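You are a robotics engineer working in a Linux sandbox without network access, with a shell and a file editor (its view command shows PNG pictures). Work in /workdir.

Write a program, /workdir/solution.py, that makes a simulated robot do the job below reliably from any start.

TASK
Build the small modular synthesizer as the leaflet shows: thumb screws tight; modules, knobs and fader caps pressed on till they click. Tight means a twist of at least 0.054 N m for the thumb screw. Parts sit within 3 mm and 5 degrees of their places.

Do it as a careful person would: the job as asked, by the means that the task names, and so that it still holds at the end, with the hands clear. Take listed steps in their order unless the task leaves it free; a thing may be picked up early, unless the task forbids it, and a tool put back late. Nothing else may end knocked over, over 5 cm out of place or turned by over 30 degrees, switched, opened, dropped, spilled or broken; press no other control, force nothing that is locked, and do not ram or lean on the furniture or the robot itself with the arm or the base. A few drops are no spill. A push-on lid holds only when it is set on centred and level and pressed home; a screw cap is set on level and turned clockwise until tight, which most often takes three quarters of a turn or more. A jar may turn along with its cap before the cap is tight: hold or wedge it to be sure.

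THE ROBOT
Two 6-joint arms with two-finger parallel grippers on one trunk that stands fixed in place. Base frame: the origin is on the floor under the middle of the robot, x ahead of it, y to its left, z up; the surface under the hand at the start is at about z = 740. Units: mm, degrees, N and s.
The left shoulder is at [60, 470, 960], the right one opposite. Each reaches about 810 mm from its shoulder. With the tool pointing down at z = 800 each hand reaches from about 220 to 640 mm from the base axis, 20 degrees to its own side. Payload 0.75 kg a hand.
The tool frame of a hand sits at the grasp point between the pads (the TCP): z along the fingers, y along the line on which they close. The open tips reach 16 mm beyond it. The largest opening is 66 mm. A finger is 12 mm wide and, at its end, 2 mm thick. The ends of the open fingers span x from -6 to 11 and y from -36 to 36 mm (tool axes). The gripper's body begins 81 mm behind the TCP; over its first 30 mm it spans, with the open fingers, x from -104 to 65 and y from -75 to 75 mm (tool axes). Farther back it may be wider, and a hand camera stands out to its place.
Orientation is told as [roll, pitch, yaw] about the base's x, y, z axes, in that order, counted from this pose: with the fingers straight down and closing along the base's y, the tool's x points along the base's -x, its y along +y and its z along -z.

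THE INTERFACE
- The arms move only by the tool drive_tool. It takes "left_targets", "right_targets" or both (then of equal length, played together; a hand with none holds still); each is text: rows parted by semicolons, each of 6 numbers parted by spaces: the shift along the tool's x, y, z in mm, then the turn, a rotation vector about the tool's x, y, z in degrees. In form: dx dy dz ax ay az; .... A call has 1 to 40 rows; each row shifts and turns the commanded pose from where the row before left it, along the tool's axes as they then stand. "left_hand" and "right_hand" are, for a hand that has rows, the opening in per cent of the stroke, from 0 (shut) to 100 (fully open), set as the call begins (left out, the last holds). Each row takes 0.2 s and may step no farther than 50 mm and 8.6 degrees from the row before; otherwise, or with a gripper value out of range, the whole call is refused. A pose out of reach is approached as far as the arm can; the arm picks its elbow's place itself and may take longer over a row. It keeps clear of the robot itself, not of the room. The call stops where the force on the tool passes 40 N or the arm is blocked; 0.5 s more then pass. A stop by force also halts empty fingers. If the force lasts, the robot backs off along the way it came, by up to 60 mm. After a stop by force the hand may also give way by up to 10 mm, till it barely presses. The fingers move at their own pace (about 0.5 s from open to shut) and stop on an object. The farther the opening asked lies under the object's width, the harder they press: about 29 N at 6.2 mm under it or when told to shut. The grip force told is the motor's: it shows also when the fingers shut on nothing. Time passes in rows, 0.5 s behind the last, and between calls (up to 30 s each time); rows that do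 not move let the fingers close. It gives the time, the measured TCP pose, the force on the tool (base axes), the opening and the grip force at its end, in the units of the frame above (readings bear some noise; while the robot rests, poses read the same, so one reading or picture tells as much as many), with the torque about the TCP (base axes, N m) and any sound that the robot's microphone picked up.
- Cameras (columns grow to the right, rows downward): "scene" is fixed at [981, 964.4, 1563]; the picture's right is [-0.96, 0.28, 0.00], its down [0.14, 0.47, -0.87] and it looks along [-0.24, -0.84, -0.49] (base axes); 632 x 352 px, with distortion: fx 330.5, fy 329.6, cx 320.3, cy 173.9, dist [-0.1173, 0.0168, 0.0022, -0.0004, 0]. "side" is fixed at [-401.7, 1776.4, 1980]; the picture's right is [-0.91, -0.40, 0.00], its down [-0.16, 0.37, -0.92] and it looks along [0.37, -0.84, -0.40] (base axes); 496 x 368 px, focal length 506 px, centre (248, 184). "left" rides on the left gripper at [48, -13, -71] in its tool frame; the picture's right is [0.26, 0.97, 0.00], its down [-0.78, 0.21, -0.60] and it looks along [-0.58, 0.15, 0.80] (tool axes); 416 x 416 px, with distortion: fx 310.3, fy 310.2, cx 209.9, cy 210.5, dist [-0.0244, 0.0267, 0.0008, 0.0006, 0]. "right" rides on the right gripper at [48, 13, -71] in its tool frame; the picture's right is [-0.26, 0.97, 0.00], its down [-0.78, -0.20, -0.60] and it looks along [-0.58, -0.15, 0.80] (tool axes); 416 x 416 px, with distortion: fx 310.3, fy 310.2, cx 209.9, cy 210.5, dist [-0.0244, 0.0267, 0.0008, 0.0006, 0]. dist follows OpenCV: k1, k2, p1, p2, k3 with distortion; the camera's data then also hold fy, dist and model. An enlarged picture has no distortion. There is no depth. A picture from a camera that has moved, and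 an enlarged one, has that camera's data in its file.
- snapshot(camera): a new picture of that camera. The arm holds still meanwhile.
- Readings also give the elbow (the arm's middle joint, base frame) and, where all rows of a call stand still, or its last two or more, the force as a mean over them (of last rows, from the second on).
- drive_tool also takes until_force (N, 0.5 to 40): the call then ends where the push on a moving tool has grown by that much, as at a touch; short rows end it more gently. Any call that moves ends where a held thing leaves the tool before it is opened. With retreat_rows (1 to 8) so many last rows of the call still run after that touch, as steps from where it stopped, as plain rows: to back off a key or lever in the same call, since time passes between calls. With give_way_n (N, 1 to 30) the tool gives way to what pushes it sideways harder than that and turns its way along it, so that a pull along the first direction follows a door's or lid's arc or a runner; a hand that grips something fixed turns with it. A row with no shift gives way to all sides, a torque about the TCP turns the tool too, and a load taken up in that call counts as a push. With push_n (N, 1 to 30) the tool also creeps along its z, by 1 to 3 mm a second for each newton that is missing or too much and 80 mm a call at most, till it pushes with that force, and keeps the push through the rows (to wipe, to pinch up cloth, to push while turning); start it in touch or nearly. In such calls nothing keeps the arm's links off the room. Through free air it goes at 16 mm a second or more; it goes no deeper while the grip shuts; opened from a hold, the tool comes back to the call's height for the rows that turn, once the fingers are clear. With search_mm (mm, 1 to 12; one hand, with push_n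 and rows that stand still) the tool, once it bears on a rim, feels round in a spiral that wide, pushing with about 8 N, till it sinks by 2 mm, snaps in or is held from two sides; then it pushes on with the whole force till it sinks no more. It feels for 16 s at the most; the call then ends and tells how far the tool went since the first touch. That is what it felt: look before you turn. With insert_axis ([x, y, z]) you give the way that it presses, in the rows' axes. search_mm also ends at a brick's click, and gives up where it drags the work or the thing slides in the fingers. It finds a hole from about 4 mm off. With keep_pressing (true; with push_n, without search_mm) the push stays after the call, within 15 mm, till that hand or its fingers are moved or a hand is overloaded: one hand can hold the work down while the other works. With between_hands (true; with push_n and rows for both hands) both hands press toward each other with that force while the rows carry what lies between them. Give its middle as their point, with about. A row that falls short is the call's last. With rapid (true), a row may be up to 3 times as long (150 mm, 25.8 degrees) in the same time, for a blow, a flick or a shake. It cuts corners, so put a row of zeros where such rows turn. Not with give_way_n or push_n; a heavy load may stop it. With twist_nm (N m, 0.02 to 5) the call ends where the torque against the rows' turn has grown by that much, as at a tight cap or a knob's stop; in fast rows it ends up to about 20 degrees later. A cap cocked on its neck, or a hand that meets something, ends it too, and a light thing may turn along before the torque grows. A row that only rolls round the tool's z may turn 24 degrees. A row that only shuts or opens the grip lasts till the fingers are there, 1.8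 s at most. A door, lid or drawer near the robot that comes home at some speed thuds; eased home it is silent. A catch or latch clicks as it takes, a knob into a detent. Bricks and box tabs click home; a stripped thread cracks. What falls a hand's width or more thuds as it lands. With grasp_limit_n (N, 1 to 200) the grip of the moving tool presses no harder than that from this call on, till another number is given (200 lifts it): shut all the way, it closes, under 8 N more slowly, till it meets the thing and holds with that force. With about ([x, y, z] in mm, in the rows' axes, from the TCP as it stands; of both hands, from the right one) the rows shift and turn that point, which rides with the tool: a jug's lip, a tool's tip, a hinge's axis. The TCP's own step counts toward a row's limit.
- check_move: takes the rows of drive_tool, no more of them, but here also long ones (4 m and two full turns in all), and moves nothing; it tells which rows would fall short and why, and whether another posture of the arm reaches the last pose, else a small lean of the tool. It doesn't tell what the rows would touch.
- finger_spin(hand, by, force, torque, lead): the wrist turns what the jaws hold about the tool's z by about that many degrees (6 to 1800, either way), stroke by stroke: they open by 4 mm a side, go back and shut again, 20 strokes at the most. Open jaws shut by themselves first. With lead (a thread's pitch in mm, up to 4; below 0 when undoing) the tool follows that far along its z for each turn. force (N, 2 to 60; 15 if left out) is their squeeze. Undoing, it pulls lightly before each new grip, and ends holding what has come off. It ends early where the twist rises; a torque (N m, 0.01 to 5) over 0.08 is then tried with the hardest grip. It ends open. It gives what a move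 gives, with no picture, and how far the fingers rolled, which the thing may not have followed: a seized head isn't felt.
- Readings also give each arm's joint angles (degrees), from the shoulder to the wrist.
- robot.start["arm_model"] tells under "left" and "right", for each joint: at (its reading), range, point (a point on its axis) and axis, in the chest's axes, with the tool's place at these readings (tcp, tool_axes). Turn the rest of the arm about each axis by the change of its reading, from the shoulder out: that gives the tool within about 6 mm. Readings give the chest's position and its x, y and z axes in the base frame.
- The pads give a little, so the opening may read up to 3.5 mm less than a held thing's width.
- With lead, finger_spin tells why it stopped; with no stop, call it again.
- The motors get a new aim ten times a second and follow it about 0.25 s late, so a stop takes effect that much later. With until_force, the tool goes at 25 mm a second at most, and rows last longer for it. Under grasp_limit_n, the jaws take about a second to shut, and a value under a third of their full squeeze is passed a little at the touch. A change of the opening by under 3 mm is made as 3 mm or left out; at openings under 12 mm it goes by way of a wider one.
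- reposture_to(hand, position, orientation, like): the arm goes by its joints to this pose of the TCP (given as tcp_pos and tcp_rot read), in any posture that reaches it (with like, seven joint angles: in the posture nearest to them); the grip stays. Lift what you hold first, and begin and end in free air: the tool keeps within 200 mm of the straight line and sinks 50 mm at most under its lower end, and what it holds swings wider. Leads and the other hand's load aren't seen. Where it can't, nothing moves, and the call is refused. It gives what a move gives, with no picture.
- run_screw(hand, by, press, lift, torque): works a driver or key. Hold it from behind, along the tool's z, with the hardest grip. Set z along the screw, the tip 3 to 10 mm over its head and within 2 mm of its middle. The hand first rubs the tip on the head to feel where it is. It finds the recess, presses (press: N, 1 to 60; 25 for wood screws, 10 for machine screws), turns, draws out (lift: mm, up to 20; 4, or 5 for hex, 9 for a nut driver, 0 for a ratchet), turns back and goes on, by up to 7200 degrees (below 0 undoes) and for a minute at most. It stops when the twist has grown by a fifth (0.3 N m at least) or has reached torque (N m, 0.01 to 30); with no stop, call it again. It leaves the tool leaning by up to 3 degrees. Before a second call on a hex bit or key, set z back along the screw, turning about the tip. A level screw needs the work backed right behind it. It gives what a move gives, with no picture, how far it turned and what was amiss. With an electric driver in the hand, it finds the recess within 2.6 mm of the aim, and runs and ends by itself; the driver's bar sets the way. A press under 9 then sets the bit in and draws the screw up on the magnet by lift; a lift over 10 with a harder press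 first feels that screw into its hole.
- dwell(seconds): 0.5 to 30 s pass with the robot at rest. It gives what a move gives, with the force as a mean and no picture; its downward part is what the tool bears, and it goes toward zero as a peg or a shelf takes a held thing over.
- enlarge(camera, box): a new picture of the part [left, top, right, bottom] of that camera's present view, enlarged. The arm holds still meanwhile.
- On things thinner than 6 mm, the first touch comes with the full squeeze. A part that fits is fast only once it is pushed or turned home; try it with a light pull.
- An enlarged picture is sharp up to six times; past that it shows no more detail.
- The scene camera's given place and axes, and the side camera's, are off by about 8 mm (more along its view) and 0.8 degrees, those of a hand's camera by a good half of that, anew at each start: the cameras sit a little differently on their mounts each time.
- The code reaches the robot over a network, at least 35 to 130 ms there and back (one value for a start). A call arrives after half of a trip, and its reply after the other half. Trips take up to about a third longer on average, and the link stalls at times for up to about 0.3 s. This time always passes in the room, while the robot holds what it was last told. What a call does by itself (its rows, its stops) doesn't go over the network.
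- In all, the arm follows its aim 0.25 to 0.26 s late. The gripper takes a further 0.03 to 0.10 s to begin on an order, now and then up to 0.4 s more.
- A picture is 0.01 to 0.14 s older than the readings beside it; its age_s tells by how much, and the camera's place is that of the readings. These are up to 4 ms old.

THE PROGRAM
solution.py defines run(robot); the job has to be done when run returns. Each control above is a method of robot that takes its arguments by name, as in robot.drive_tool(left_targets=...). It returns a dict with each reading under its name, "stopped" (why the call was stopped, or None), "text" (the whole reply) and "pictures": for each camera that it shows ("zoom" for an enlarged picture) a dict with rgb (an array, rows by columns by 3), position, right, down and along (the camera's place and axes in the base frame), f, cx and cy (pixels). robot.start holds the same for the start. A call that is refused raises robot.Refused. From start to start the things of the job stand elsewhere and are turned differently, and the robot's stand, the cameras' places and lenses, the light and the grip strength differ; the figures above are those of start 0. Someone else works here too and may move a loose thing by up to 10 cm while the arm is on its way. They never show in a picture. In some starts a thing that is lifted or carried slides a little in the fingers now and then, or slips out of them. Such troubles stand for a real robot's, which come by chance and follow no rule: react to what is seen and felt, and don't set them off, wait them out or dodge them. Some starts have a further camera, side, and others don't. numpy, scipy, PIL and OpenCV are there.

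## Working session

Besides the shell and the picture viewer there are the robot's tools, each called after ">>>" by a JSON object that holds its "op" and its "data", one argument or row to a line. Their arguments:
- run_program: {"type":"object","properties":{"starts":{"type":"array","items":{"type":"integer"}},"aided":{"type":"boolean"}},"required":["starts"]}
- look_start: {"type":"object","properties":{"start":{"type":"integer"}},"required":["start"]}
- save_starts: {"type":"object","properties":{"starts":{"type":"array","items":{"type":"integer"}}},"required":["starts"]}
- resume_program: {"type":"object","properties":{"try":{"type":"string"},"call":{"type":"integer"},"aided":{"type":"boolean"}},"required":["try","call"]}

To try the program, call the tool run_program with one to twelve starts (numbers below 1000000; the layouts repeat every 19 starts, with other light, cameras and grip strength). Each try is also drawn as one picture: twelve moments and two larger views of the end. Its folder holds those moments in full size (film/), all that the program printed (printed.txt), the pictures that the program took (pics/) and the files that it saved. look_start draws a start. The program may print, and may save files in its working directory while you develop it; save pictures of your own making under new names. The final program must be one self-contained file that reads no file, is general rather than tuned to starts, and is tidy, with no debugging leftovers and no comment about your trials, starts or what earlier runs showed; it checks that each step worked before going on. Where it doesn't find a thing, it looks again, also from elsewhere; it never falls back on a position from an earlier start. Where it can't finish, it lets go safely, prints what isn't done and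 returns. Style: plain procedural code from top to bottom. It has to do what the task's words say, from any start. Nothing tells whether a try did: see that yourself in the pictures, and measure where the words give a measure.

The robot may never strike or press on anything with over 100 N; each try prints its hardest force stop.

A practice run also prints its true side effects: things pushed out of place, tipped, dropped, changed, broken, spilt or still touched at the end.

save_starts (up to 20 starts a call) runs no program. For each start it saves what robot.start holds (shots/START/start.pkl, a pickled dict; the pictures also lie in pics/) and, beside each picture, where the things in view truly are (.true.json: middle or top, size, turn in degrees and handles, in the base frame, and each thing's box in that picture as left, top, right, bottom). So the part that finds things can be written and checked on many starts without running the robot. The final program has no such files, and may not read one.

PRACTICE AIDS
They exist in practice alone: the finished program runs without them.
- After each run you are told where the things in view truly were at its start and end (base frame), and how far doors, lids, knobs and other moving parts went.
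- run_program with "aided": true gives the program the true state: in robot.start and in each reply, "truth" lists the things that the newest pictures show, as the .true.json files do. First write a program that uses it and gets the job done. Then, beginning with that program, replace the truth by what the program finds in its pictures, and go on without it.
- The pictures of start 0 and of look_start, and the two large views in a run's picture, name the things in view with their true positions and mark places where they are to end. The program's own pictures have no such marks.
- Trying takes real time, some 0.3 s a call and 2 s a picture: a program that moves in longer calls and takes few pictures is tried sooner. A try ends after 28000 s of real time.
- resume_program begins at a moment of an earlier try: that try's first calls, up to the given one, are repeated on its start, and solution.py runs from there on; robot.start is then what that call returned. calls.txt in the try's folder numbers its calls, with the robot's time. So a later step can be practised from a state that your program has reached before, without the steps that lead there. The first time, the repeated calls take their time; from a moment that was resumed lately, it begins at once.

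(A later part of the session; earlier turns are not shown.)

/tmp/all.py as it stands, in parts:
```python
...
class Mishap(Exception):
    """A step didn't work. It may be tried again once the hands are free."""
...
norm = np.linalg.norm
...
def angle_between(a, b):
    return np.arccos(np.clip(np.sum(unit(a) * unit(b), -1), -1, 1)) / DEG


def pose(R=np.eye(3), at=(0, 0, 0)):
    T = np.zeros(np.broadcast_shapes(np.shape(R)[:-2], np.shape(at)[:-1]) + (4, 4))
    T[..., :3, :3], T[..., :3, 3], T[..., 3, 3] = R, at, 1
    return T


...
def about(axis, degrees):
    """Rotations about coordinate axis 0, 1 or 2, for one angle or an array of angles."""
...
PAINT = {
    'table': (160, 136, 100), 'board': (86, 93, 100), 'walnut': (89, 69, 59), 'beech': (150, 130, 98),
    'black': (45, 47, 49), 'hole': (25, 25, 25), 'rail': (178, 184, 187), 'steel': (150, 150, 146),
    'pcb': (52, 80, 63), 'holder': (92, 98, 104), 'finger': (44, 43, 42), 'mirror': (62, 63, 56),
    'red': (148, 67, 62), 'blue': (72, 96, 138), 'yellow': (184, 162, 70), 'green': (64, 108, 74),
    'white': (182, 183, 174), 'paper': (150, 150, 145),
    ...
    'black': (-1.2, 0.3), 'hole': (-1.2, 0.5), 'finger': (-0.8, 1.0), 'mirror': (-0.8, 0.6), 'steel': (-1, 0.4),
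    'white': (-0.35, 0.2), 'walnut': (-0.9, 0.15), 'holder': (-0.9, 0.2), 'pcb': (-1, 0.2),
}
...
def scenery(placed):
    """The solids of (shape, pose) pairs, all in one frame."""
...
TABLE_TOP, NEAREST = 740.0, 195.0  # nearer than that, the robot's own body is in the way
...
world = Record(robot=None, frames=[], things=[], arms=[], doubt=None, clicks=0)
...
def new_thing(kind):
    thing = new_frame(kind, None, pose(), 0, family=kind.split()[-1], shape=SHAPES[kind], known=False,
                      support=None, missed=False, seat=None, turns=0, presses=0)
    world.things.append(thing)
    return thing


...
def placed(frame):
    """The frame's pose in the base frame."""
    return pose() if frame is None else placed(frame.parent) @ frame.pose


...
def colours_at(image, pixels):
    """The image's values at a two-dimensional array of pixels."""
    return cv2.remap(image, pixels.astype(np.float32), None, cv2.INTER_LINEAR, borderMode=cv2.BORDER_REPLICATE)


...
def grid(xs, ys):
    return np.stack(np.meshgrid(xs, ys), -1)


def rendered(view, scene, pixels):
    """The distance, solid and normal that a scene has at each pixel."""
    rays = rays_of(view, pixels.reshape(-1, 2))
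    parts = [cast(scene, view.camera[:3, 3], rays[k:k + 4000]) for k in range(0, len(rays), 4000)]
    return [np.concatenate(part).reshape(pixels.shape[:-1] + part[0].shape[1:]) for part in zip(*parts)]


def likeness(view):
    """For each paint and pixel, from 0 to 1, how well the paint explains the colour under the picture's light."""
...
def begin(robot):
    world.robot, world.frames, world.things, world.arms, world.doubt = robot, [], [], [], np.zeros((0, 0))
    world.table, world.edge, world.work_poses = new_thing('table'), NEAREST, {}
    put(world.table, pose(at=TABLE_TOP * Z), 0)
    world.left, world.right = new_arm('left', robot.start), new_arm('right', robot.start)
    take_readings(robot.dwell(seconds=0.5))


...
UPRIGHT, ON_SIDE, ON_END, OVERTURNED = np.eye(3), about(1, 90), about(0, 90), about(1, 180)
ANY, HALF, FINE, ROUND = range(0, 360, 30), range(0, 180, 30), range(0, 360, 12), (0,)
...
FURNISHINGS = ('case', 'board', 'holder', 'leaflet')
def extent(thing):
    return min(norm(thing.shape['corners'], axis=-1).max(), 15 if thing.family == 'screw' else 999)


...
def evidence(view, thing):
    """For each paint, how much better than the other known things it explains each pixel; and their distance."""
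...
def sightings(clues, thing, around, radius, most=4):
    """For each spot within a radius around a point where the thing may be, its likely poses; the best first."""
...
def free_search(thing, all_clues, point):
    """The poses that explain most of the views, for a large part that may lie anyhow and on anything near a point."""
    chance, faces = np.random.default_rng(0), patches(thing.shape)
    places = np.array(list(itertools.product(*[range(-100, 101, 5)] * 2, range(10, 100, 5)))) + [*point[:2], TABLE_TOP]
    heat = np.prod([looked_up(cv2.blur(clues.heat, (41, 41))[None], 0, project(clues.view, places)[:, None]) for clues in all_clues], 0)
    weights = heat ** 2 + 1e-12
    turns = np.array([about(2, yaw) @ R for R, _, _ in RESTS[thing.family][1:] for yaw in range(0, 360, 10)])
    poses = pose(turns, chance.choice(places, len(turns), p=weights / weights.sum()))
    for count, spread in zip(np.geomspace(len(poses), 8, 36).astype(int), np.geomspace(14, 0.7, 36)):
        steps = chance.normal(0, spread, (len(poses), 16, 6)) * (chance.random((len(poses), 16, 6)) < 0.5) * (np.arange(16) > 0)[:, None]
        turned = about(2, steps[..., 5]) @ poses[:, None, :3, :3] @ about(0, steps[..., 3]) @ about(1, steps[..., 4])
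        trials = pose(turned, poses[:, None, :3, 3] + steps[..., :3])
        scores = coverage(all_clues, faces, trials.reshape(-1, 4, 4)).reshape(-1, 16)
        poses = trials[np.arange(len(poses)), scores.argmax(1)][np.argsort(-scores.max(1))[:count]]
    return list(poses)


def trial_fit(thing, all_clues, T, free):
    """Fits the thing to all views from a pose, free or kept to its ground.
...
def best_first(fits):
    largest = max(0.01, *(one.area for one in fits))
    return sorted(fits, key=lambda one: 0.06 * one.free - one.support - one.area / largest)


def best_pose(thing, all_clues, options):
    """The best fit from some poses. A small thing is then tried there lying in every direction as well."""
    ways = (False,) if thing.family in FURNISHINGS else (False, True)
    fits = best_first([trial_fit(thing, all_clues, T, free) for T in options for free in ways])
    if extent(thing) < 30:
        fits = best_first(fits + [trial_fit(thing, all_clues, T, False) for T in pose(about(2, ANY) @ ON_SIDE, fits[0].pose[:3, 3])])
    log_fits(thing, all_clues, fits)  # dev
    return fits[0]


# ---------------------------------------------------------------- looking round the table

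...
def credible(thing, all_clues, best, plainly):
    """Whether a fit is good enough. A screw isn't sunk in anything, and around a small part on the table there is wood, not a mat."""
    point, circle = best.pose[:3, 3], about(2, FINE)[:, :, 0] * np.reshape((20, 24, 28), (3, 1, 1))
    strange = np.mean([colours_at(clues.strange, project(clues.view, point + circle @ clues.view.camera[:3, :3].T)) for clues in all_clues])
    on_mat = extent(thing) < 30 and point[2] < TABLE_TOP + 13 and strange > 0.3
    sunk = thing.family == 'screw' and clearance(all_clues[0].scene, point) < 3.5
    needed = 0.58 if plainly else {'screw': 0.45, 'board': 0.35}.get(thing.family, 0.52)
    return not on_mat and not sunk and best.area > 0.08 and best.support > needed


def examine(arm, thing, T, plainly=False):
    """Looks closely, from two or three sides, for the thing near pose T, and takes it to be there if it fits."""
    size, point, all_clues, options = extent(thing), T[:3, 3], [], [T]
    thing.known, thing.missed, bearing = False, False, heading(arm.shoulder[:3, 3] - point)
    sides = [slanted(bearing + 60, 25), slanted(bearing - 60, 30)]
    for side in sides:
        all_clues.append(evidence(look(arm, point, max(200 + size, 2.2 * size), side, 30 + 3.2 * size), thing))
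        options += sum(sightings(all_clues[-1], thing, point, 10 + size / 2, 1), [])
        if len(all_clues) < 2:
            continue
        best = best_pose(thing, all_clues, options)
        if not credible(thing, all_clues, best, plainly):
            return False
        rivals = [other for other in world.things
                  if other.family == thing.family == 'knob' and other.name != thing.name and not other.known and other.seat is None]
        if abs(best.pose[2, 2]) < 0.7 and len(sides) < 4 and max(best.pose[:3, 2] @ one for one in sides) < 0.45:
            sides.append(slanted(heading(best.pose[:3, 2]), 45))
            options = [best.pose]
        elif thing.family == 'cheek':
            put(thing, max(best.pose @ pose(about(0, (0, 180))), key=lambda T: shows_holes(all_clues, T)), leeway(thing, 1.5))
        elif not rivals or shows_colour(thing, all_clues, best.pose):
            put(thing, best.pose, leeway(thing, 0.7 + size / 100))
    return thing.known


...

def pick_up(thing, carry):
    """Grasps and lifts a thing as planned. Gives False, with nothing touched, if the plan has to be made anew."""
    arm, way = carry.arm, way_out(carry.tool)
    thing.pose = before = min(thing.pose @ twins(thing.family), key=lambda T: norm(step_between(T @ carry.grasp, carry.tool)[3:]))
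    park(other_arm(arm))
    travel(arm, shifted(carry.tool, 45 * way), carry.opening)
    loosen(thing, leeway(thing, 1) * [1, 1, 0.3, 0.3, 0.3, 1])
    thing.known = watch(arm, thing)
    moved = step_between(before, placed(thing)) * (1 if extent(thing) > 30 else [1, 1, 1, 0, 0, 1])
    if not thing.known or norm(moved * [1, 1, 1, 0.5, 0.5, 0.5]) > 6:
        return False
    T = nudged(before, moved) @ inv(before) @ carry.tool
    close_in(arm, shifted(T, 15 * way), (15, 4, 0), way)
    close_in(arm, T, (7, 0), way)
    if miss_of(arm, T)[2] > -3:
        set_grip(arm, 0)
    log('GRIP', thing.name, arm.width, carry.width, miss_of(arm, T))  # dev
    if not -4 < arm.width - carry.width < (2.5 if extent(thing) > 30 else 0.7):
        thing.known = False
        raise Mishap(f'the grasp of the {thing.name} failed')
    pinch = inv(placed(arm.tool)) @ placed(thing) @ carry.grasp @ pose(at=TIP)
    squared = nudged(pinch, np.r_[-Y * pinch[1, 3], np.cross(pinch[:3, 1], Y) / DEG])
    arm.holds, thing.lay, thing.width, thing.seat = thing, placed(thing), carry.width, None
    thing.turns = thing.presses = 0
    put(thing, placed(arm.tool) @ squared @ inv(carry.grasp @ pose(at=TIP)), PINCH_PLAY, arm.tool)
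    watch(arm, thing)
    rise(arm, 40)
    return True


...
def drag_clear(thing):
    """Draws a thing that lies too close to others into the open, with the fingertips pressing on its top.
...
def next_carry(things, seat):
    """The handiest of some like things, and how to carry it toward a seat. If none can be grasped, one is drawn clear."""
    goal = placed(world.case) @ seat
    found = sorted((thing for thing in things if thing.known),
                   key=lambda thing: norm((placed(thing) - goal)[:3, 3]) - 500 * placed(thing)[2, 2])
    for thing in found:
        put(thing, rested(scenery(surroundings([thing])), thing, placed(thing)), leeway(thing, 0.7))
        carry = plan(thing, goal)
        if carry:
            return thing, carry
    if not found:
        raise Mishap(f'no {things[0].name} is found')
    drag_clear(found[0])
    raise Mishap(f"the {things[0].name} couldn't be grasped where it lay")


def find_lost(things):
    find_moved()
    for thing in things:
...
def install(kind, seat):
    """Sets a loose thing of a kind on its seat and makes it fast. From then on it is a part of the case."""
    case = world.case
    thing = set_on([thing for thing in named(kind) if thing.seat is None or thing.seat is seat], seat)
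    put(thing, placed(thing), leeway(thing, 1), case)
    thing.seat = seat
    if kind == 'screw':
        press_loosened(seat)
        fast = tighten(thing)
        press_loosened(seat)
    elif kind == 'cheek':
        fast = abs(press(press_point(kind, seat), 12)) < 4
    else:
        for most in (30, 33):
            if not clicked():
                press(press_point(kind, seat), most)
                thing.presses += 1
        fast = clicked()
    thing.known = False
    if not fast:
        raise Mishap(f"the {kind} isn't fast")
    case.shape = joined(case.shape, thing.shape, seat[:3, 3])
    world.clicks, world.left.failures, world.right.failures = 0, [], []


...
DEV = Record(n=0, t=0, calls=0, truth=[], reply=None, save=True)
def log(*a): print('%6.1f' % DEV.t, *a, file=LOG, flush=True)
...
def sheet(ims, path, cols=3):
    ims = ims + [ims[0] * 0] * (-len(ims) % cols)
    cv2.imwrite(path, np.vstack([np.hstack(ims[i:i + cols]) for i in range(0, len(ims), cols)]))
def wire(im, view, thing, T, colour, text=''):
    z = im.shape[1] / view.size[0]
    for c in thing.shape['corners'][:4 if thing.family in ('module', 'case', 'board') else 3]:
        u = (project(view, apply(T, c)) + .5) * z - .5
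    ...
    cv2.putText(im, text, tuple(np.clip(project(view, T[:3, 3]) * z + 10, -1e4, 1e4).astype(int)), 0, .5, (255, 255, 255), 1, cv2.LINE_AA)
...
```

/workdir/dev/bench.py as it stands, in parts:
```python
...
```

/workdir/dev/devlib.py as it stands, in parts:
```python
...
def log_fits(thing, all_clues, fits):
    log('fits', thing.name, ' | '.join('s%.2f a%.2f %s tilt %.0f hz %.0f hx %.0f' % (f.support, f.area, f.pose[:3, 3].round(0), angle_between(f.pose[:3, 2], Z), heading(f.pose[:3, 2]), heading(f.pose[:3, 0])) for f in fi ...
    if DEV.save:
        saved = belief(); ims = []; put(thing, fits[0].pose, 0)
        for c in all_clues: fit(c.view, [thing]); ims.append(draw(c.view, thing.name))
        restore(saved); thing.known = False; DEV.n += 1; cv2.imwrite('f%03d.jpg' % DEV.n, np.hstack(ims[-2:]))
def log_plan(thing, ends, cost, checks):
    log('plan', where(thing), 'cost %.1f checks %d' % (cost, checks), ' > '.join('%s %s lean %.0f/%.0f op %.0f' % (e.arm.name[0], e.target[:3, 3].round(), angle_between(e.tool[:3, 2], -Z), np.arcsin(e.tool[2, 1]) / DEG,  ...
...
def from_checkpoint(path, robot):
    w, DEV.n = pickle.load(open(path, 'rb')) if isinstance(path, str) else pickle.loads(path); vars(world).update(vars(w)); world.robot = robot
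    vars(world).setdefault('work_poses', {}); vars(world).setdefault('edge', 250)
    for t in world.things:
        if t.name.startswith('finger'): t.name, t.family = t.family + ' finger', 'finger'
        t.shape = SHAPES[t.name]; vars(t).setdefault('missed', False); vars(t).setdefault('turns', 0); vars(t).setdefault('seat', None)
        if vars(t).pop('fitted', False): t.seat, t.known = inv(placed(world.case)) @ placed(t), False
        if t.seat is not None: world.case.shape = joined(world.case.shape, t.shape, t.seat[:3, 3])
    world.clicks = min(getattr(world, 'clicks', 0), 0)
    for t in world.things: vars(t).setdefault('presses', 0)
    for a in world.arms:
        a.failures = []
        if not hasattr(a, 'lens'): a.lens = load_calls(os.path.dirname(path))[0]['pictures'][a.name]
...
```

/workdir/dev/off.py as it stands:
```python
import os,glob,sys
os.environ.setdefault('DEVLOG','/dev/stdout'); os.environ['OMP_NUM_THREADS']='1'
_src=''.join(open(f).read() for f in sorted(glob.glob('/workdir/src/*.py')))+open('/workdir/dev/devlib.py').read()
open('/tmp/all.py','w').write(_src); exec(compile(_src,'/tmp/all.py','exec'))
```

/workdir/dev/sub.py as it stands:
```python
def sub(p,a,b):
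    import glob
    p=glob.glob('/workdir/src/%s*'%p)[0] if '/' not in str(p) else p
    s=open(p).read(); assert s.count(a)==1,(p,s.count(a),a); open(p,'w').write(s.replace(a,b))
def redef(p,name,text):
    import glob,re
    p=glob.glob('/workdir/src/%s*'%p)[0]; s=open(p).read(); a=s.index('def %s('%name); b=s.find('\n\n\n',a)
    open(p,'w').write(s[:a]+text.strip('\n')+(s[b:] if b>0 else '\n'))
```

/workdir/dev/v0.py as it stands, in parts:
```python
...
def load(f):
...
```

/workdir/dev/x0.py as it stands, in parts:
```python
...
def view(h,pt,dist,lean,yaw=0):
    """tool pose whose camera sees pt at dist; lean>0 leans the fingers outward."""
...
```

View /tmp/a.png

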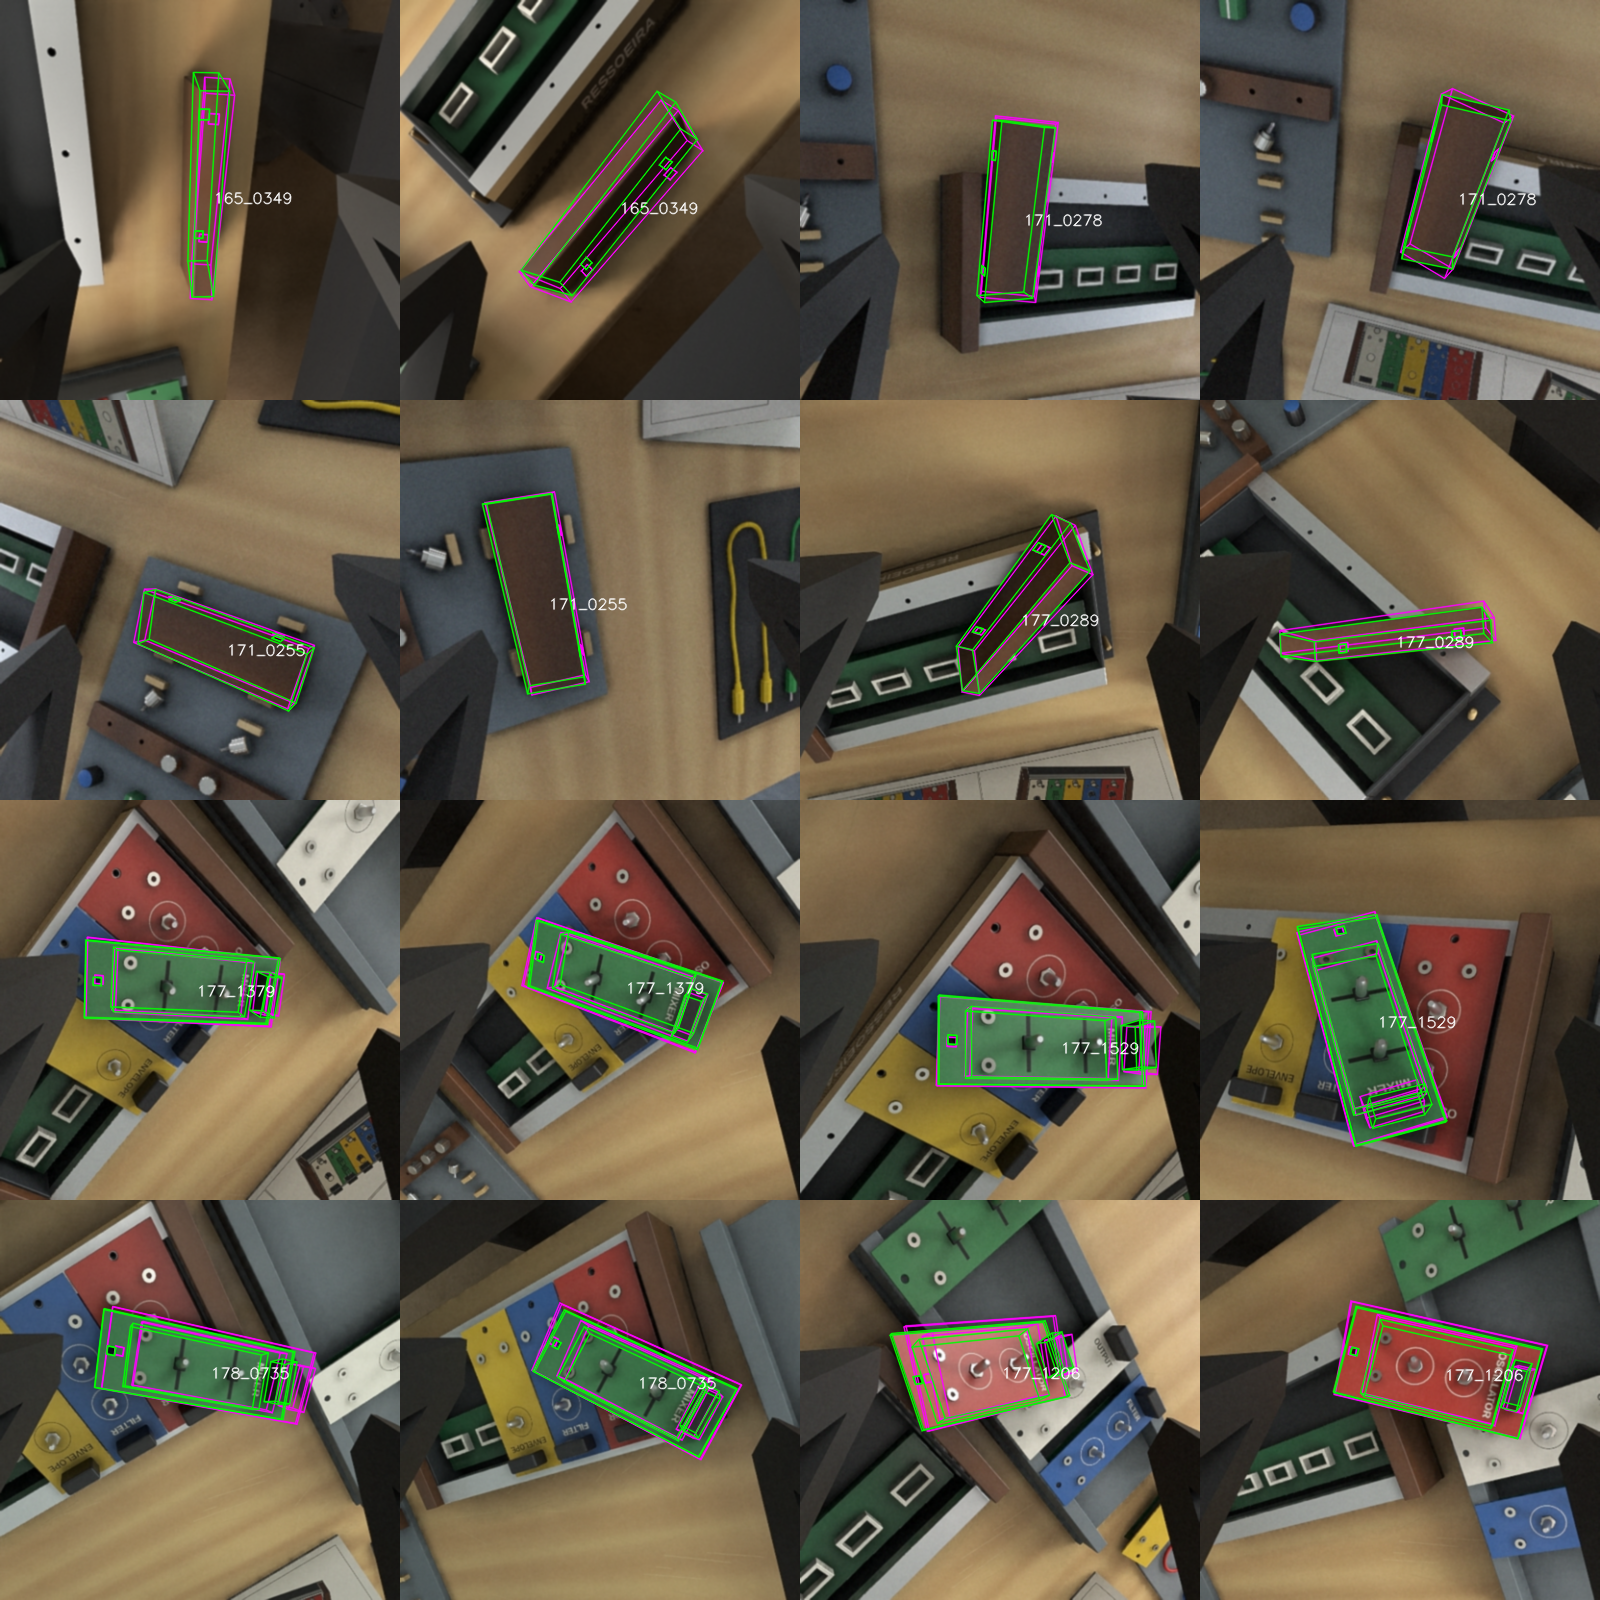

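```bash
cd /workdir; cat > /tmp/l2.py <<'E'
exec(open('/workdir/dev/off.py').read())
LOG=open('/dev/null','w'); DEV.save=False
for n in ['165_0349','171_0278','172_0205','172_0326','177_0237','177_0289','178_0256','178_0353','178_0412','188_0221']:
    d=pickle.load(open('/workdir/dev/lost/%s.pkl'%n,'rb')); vars(world).update(vars(d['world'])); thing=d['thing']; thing.known=False
    for v in d['views']: v.rgb=v.rgb.astype(np.float32)
    cl=[evidence(v,thing) for v in d['views']]
    T=d['pose'] if d['ok'] else best_first([trial_fit(thing,cl,T,True) for T in free_search(thing,cl,d['T'][:3,3])])[0].pose
    out=[]
    for c in cl[:2]:
        v=c.view; px=grid(np.arange(0,v.size[0],2),np.arange(0,v.size[1],2)); _,first,fac=rendered(v,scenery([(thing.shape,T)]),px)
        for up in (1,0):
            m=cv2.erode(np.uint8((first==0)&((fac[...,2]>.7)==up)),np.ones((3,3)))>0
            if m.sum()<20: continue
            g=np.median(np.log(colours_at(v.rgb,px)[m]+12),0)-v.tint-np.log(np.add(PAINT['walnut'],12)); mp=likeness(v)[:,::2,::2][:,m].mean(1)
            out.append('%s l%.2f c%s w%.2f t%.2f'%('top' if up else 'side',g.mean(),(g-g.mean()).round(2),mp[2],mp[0]))
    print(n,' | '.join(out))
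E
python3 /tmp/l2.py
```

```text
165_0349 top l0.35 c[ 0.06  0.01 -0.07] w0.46 t0.47 | side l0.39 c[ 0.11  0.03 -0.14] w0.41 t0.64 | top l0.21 c[ 0.03  0.01 -0.04] w0.74 t0.58 | side l-0.86 c[ 0.05  0.05 -0.1 ] w0.69 t0.13
171_0278 top l0.03 c[-0.  0. -0.] w0.95 t0.54 | side l-0.74 c[-0.03  0.    0.03] w0.60 t0.14 | top l-0.01 c[ 0.03  0.   -0.03] w0.92 t0.53 | side l-0.35 c[ 0.09  0.04 -0.13] w0.54 t0.30
172_0205 top l0.14 c[-0.03 -0.    0.04] w0.86 t0.46 | side l-0.43 c[ 0.02 -0.   -0.02] w0.91 t0.22 | top l0.06 c[ 0.01 -0.   -0.01] w0.94 t0.52 | side l-0.60 c[-0.04  0.01  0.02] w0.82 t0.13
172_0326 top l0.05 c[-0.  0. -0.] w0.98 t0.57 | side l-0.47 c[ 0.09  0.04 -0.14] w0.52 t0.20 | top l-0.03 c[ 0.02  0.   -0.03] w0.94 t0.57 | side l-0.18 c[-0.02  0.04 -0.02] w0.72 t0.64
177_0237 top l0.09 c[-0.    0.01 -0.  ] w0.98 t0.56 | side l-0.32 c[-0. -0.  0.] w0.86 t0.51 | top l0.02 c[ 0.02  0.   -0.03] w0.95 t0.54 | side l-0.39 c[ 0.11  0.02 -0.13] w0.51 t0.25
177_0289 top l0.20 c[ 0.07  0.01 -0.08] w0.68 t0.47 | side l-0.51 c[ 0.07  0.03 -0.09] w0.70 t0.20 | top l0.20 c[ 0.05  0.   -0.05] w0.79 t0.46 | side l0.10 c[ 0.02  0.01 -0.03] w0.80 t0.58
178_0256 top l-0.02 c[-0.02  0.01  0.01] w0.95 t0.57 | side l-0.29 c[ 0.01  0.05 -0.06] w0.71 t0.47 | top l-0.08 c[-0.01  0.    0.01] w0.96 t0.56
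178_0353 top l0.01 c[-0.01  0.01  0.01] w0.96 t0.55 | side l-0.45 c[ 0.09  0.05 -0.14] w0.48 t0.22 | top l-0.02 c[-0.  0. -0.] w0.95 t0.55
178_0412 top l0.01 c[ 0.    0.01 -0.01] w0.97 t0.59 | side l-0.52 c[ 0.08  0.05 -0.13] w0.53 t0.18 | top l-0.01 c[ 0.04  0.01 -0.05] w0.88 t0.57 | side l-0.15 c[ 0.08  0.03 -0.11] w0.55 t0.55
188_0221 top l0.07 c[ 0. -0. -0.] w0.96 t0.51 | top l0.02 c[ 0.02 -0.   -0.02] w0.96 t0.53 | side l-0.58 c[-0.08  0.    0.07] w0.78 t0.13
```

```bash
cd /workdir && python3 - <<'E'
exec(open('dev/sub.py').read())
sub('10',"'walnut': (-0.9, 0.15)","'walnut': (-0.9, 0.3)")
sub('60',"    return list(poses)\n","    return list(poses[:4])\n")
redef('60','best_first','''def best_first(thing, fits):
    largest = max(0.01 if extent(thing) < 30 else 0.5, *(one.area for one in fits))
    return sorted(fits, key=lambda one: 0.06 * one.free - one.support - one.area / largest)
''')
redef('60','best_pose','''def best_pose(thing, all_clues, options):
    """The best fit from some poses. A small thing is then tried there lying in every direction as well, and a cheek rolled."""
    ways = (False,) if thing.family in FURNISHINGS else (False, True)
    fits = best_first(thing, [trial_fit(thing, all_clues, T, free) for T in options for free in ways])
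    if extent(thing) < 30:
        fits += [trial_fit(thing, all_clues, T, False) for T in pose(about(2, ANY) @ ON_SIDE, fits[0].pose[:3, 3])]
    elif thing.family == 'cheek':
        fits += [trial_fit(thing, all_clues, T, True) for T in fits[0].pose @ pose(about(1, (-24, -16, -8, 0, 8, 16, 24)))]
    log_fits(thing, all_clues, best_first(thing, fits))  # dev
    return best_first(thing, fits)[0]
''')
sub('65',"""        best = best_pose(thing, all_clues, options)
        if not credible""","""        if thing.family in ('cheek', 'module'):
            options += free_search(thing, all_clues, point)
        best = best_pose(thing, all_clues, options)
        if not credible""")
sub('65',"""    needed = 0.58 if plainly else {'screw': 0.45, 'board': 0.35}.get(thing.family, 0.52)
""","""    needed = 0.58 if plainly else {'screw': 0.45, 'board': 0.35, 'cheek': 0.7 - min(best.area, 0.4) / 2}.get(thing.family, 0.52)
    needed += 0.1 * max(sum(norm(point - other) < extent(thing) for other in world.setbacks) - 1, 0)
""")
sub('65','''there is wood, not a mat."""''','''there is wood, not a mat.
    More is asked for where grasps have come to nothing: what is seen there may be something else."""''')
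sub('50',"world.table, world.edge, world.work_poses = new_thing('table'), NEAREST, {}","world.table, world.edge, world.work_poses, world.setbacks = new_thing('table'), NEAREST, {}, []")
sub('80',"""        thing.known = False
        raise Mishap(f'the grasp of the""","""        give_up_on(thing)
        raise Mishap(f'the grasp of the""")
sub('80','''def pick_up(''','''def give_up_on(thing):
    """Notes that a thing couldn't be grasped where it was thought to be. It has to be looked for anew."""
    world.setbacks.append(placed(thing)[:3, 3])
    thing.known = False


def pick_up(''')
sub('90',"""    if not found:
        raise Mishap(f'no {things[0].name} is found')
    drag_clear(found[0])
""","""    if not found:
        world.setbacks = []
        raise Mishap(f'no {things[0].name} is found')
    try:
        drag_clear(found[0])
    finally:
        give_up_on(found[0])
""")
sub('90',"world.clicks, world.left.failures, world.right.failures = 0, [], []","world.clicks, world.setbacks, world.left.failures, world.right.failures = 0, [], [], []")
E
sed -i "s/vars(world).setdefault('work_poses', {});/vars(world).setdefault('work_poses', {}); vars(world).setdefault('setbacks', []);/" dev/devlib.py
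cat > dev/bench.py <<'E'
exec(open('/workdir/dev/off.py').read())
LOG=open('/dev/null','w'); DEV.save=False
names=sys.argv[1:]; ims=[]
for n in names:
    d=pickle.load(open('/workdir/dev/lost/%s.pkl'%n,'rb')); vars(world).update(vars(d['world'])); thing=d['thing']; thing.known=False; world.setbacks=[]
    for v in d['views']: v.rgb=v.rgb.astype(np.float32)
    t0=time.time(); cl=[evidence(v,thing) for v in d['views']]; p=d['T'][:3,3]
    opts=[d['T']]+sum([sum(sightings(c,thing,p,10+extent(thing)/2,1),[]) for c in cl],[])+free_search(thing,cl,p)
    b=best_pose(thing,cl,opts); ok=credible(thing,cl,b,False)
    print(n,thing.name[:5],int(d['ok']),int(ok),[(*map(int,t['centre']),t['tilt']) for t in d['truth'][-1:]],b.pose[:3,3].round(),'tilt %.0f'%angle_between(b.pose[:3,2],Z),'%.2f/%.2f'%(b.support,b.area),'d%.0f'%norm((b.pose-d['pose'])[:3,3]) if d['ok'] else '','%.0fs'%(time.time()-t0),flush=True)
E
ls dev/lost | sed 's/.pkl//' | grep -v '^172_0[89][0-9][0-9]$\|165_04\|171_03\|177_16' | xargs -P2 -n30 python3 dev/bench.py | sort
```

```text
161_0714 white 1 1 [(444, 413, 780, 7)] [433. 404. 784.] tilt 6 0.96/0.84 d0 9s
165_0349 cheek 0 1 [(280, 0, 763, 0)] [276.  -2. 763.] tilt 5 0.73/0.26  6s
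165_0367 cheek 0 0 [(280, 0, 763, 0)] [ 719. -426.  756.] tilt 89 0.54/0.09  11s
165_0373 cheek 0 0 [(280, 0, 763, 0)] [ 721. -387.  748.] tilt 90 0.39/0.09  11s
165_0385 cheek 0 0 [(280, 0, 763, 0)] [ 413. -223.  759.] tilt 14 0.73/-0.00  5s
171_0255 cheek 1 1 [(474, -255, 765, 111)] [ 478. -247.  765.] tilt 106 0.71/0.80 d2 8s
171_0278 cheek 0 1 [(414, -59, 790, 90)] [417. -52. 791.] tilt 89 0.93/0.79  9s
171_0284 cheek 0 1 [(414, -59, 790, 90)] [418. -52. 790.] tilt 90 0.89/0.80  6s
171_0290 cheek 0 0 [(414, -59, 790, 90)] [ 668. -344.  802.] tilt 89 0.45/0.12  8s
171_0298 cheek 0 0 [(414, -59, 790, 90)] [ 684. -325.  799.] tilt 90 0.55/0.12  10s
172_0205 cheek 1 1 [(694, -315, 763, 0)] [ 551. -181.  764.] tilt 93 0.73/0.76 d1 11s
172_0326 cheek 1 1 [(504, -103, 771, 0)] [385.  -1. 764.] tilt 0 0.80/0.21 d0 6s
172_0470 red m 1 1 [(428, 314, 780, 7)] [441. 315. 783.] tilt 6 0.95/1.05 d0 11s
172_0538 blue  1 1 [(560, 311, 773, 0)] [573. 311. 776.] tilt 0 0.86/0.80 d0 10s
172_0559 blue  1 1 [(545, 284, 777, 20)] [559. 285. 780.] tilt 20 0.86/0.71 d0 7s
172_0666 green 1 1 [(356, 311, 773, 0)] [371. 312. 776.] tilt 2 0.86/0.83 d0 9s
172_0684 green 1 1 [(354, 310, 773, 0)] [368. 312. 776.] tilt 2 0.89/0.84 d0 8s
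172_0706 green 1 1 [(416, 316, 772, 4)] [430. 317. 775.] tilt 3 0.82/0.89 d0 6s
172_0774 white 1 1 [(495, 311, 773, 0)] [508. 312. 776.] tilt 1 1.00/0.89 d0 6s
172_0797 white 1 1 [(494, 190, 762, 11)] [507. 190. 765.] tilt 11 0.89/0.70 d0 5s
175_0243 cheek 1 1 [(568, -396, 763, 0)] [ 415. -358.  769.] tilt 84 0.76/0.85 d2 5s
175_0624 white 1 1 [(402, 250, 773, 0)] [402. 249. 776.] tilt 0 0.98/0.91 d0 6s
177_0237 cheek 1 1 [(575, -242, 768, 5)] [ 562. -247.  768.] tilt 5 0.83/0.24 d0 3s
177_0289 cheek 0 1 [(404, 140, 802, 20)] [394. 136. 802.] tilt 20 0.84/0.49  4s
177_0297 cheek 0 1 [(404, 140, 802, 20)] [394. 137. 802.] tilt 20 0.86/0.53  4s
177_0328 cheek 0 0 [(404, 140, 802, 20)] [ 706. -393.  748.] tilt 70 0.62/0.05  4s
177_0336 cheek 0 0 [(404, 140, 802, 20)] [ 772. -653.  820.] tilt 90 0.48/0.01  4s
177_0340 cheek 0 0 [(404, 140, 802, 20)] [ 661. -237.  736.] tilt 103 0.46/0.09  4s
177_0350 cheek 0 0 [(404, 140, 802, 20)] [ 801. -569.  809.] tilt 88 0.41/0.02  3s
177_1206 red m 1 1 [(336, 308, 794, 28)] [326. 306. 797.] tilt 28 0.86/0.80 d0 6s
177_1315 yello 1 1 [(605, 383, 759, 8)] [596. 378. 761.] tilt 7 0.91/0.86 d0 11s
177_1379 green 0 1 [(362, 189, 815, 3)] [351. 186. 818.] tilt 5 0.87/0.84  7s
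177_1385 green 0 1 [(362, 189, 815, 3)] [352. 186. 818.] tilt 4 0.91/0.84  8s
177_1422 green 0 0 [(362, 189, 815, 3)] [ 748. -324.  763.] tilt 25 0.20/0.27  10s
177_1434 green 0 0 [(362, 189, 815, 3)] [ 657. -293.  812.] tilt 138 0.23/0.43  10s
177_1450 green 1 1 [(362, 189, 815, 3)] [352. 186. 818.] tilt 4 0.87/0.86 d8 7s
177_1466 green 1 1 [(361, 188, 815, 3)] [351. 185. 818.] tilt 5 0.86/0.84 d0 5s
177_1484 green 0 1 [(362, 184, 815, 3)] [351. 181. 818.] tilt 3 0.93/0.88  7s
177_1490 green 1 1 [(362, 184, 815, 3)] [351. 181. 818.] tilt 4 0.93/0.84 d69 9s
177_1514 green 1 1 [(365, 182, 815, 3)] [354. 179. 818.] tilt 3 0.89/0.72 d60 8s
177_1529 green 0 1 [(351, 184, 811, 31)] [340. 182. 813.] tilt 31 0.94/0.60  6s
177_1535 green 0 1 [(351, 184, 811, 31)] [340. 182. 813.] tilt 31 0.90/0.46  7s
177_1572 green 0 0 [(351, 184, 811, 31)] [ 748. -323.  764.] tilt 25 0.18/0.28  10s
177_1580 green 0 0 [(351, 184, 811, 31)] [ 684. -284.  798.] tilt 133 0.11/0.43  10s
178_0256 cheek 1 0 [(600, -295, 751, 88)] [ 602. -302.  755.] tilt 88 0.49/0.42 d2 9s
178_0278 cheek 1 1 [(597, -296, 751, 88)] [ 596. -298.  747.] tilt 90 0.59/0.42 d0 9s
178_0303 cheek 1 1 [(539, -249, 760, 90)] [ 539. -253.  760.] tilt 91 0.73/0.59 d0 8s
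178_0353 cheek 1 1 [(290, 21, 748, 90)] [293.  19. 748.] tilt 91 0.82/0.47 d0 6s
178_0412 cheek 1 1 [(238, -31, 763, 0)] [240. -33. 762.] tilt 1 0.94/0.21 d0 4s
178_0510 red m 1 1 [(337, 329, 773, 0)] [341. 327. 776.] tilt 0 0.93/1.10 d0 6s
178_0531 red m 1 1 [(339, 328, 773, 0)] [342. 326. 776.] tilt 0 0.91/1.10 d0 6s
178_0596 blue  1 1 [(466, 342, 773, 0)] [470. 339. 776.] tilt 1 0.90/0.79 d0 6s
178_0619 blue  1 1 [(468, 342, 773, 0)] [471. 339. 776.] tilt 0 0.90/0.80 d0 6s
178_0735 green 0 1 [(316, 196, 812, 23)] [318. 194. 815.] tilt 21 0.96/0.91  4s
178_0741 green 0 1 [(316, 196, 812, 23)] [318. 195. 815.] tilt 22 0.91/0.78  5s
178_0761 green 0 1 [(316, 196, 812, 23)] [319. 194. 814.] tilt 24 0.97/0.62  4s
178_0778 green 0 0 [(316, 196, 812, 23)] [ 712. -322.  801.] tilt 159 0.15/0.52  6s
178_0806 green 0 1 [(316, 196, 812, 23)] [319. 195. 814.] tilt 24 0.95/0.85  5s
178_0813 green 0 1 [(316, 196, 812, 23)] [319. 195. 815.] tilt 22 0.89/0.78  4s
181_0217 cheek 1 1 [(624, -81, 763, 0)] [ 517. -146.  768.] tilt 89 0.80/0.96 d1 5s
181_0246 cheek 1 1 [(549, -31, 755, 95)] [551. -36. 755.] tilt 96 0.76/0.52 d0 6s
181_0295 cheek 0 0 [(549, -31, 755, 95)] [ 618. -511.  817.] tilt 119 0.63/0.09  3s
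181_0301 cheek 0 0 [(549, -31, 755, 95)] [ 771. -422.  865.] tilt 72 0.87/0.00  2s
181_0305 cheek 0 0 [(549, -31, 755, 95)] [ 598. -484.  863.] tilt 138 0.83/0.01  3s
181_0311 cheek 0 0 [(549, -31, 755, 95)] [ 723. -250.  747.] tilt 90 0.36/0.14  4s
181_0327 cheek 0 0 [(549, -31, 755, 95)] [ 631. -511.  745.] tilt 115 0.37/-0.02  3s
181_0337 cheek 0 0 [(549, -31, 755, 95)] [ 783. -295.  745.] tilt 90 0.49/0.11  8s
184_0403 blue  1 1 [(508, 263, 773, 0)] [506. 261. 776.] tilt 1 0.90/0.61 d0 6s
184_0423 blue  1 1 [(504, 264, 773, 0)] [502. 262. 777.] tilt 1 0.86/0.60 d0 6s
186_0267 cheek 1 1 [(689, -414, 748, 90)] [ 670. -424.  748.] tilt 93 0.63/0.57 d1 6s
186_0392 red m 1 1 [(426, 186, 773, 0)] [413. 180. 776.] tilt 0 0.92/1.07 d0 6s
186_0410 red m 1 1 [(422, 208, 776, 18)] [410. 200. 779.] tilt 17 0.86/0.88 d1 6s
186_0626 yello 1 1 [(630, 185, 781, 7)] [617. 176. 783.] tilt 7 0.95/0.96 d0 6s
186_0648 yello 1 1 [(640, 151, 778, 21)] [627. 143. 780.] tilt 21 0.90/0.95 d0 6s
186_0757 white 1 1 [(496, 188, 780, 7)] [483. 180. 783.] tilt 6 0.97/0.87 d0 5s
186_0805 white 1 1 [(546, -28, 759, 8)] [532. -36. 761.] tilt 8 0.89/0.86 d0 6s
186_0827 white 1 1 [(539, 7, 759, 8)] [524.  -1. 762.] tilt 8 0.88/0.81 d0 6s
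188_0221 cheek 1 1 [(571, -286, 748, 90)] [ 434. -309.  767.] tilt 89 0.73/0.94 d2 5s
188_0254 cheek 0 0 [(571, -286, 748, 90)] [266. 105. 810.] tilt 90 0.86/0.07  5s
188_0291 cheek 0 0 [(571, -286, 748, 90)] [ 646. -335.  747.] tilt 90 0.37/0.15  5s
188_0305 cheek 0 0 [(571, -286, 748, 90)] [ 638. -402.  792.] tilt 79 0.47/0.15  5s
188_0317 cheek 0 0 [(571, -286, 748, 90)] [304.  91. 816.] tilt 32 0.60/0.02  3s
188_0327 cheek 0 0 [(571, -286, 748, 90)] [266. 105. 810.] tilt 90 0.85/0.07  5s
188_0365 cheek 0 0 [(571, -286, 748, 90)] [ 646. -335.  745.] tilt 90 0.36/0.15  5s
188_0649 cheek 1 1 [(264, 61, 748, 90)] [240.  56. 748.] tilt 90 0.88/0.47 d0 6s
188_0674 cheek 1 1 [(231, 39, 748, 90)] [206.  35. 748.] tilt 90 0.79/0.26 d0 5s
188_0701 cheek 1 1 [(265, 35, 748, 90)] [241.  31. 747.] tilt 90 0.70/0.44 d0 5s
188_0726 cheek 1 1 [(273, 35, 748, 90)] [248.  31. 748.] tilt 91 0.93/0.45 d0 6s
188_0808 cheek 1 1 [(279, 9, 763, 0)] [254.   5. 763.] tilt 1 0.88/0.18 d0 3s
```

```bash
cd /workdir; cat > /tmp/l1.py <<'E'
exec(open('/workdir/dev/off.py').read())
LOG=open('/dev/null','w'); DEV.save=False
ims=[]
for n in sys.argv[1:]:
    d=pickle.load(open('dev/lost/%s.pkl'%n,'rb')); vars(world).update(vars(d['world'])); thing=d['thing']; thing.known=False; world.setbacks=[]
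    for v in d['views']: v.rgb=v.rgb.astype(np.float32)
    cl=[evidence(v,thing) for v in d['views']]; p=d['T'][:3,3]
    b=best_pose(thing,cl,[d['T']]+sum([sum(sightings(c,thing,p,10+extent(thing)/2,1),[]) for c in cl],[])+free_search(thing,cl,p))
    print(n,world.edge)
    for c in cl[:2]:
        im=cv2.resize(np.clip(c.view.rgb,0,255).astype(np.uint8)[...,::-1].copy(),(400,400)); wire(im,c.view,thing,b.pose,(0,255,0),n); ims.append(im)
        ims.append(cv2.resize(cv2.cvtColor(np.uint8(np.clip(128+127*c.maps[c.key],0,255)),cv2.COLOR_GRAY2BGR),(400,400)))
sheet(ims,'/tmp/a.png',4)
E
python3 /tmp/l1.py 178_0256 188_0254 188_0674
```

```text
178_0256 195.0
188_0254 195.0
188_0674 195.0
```

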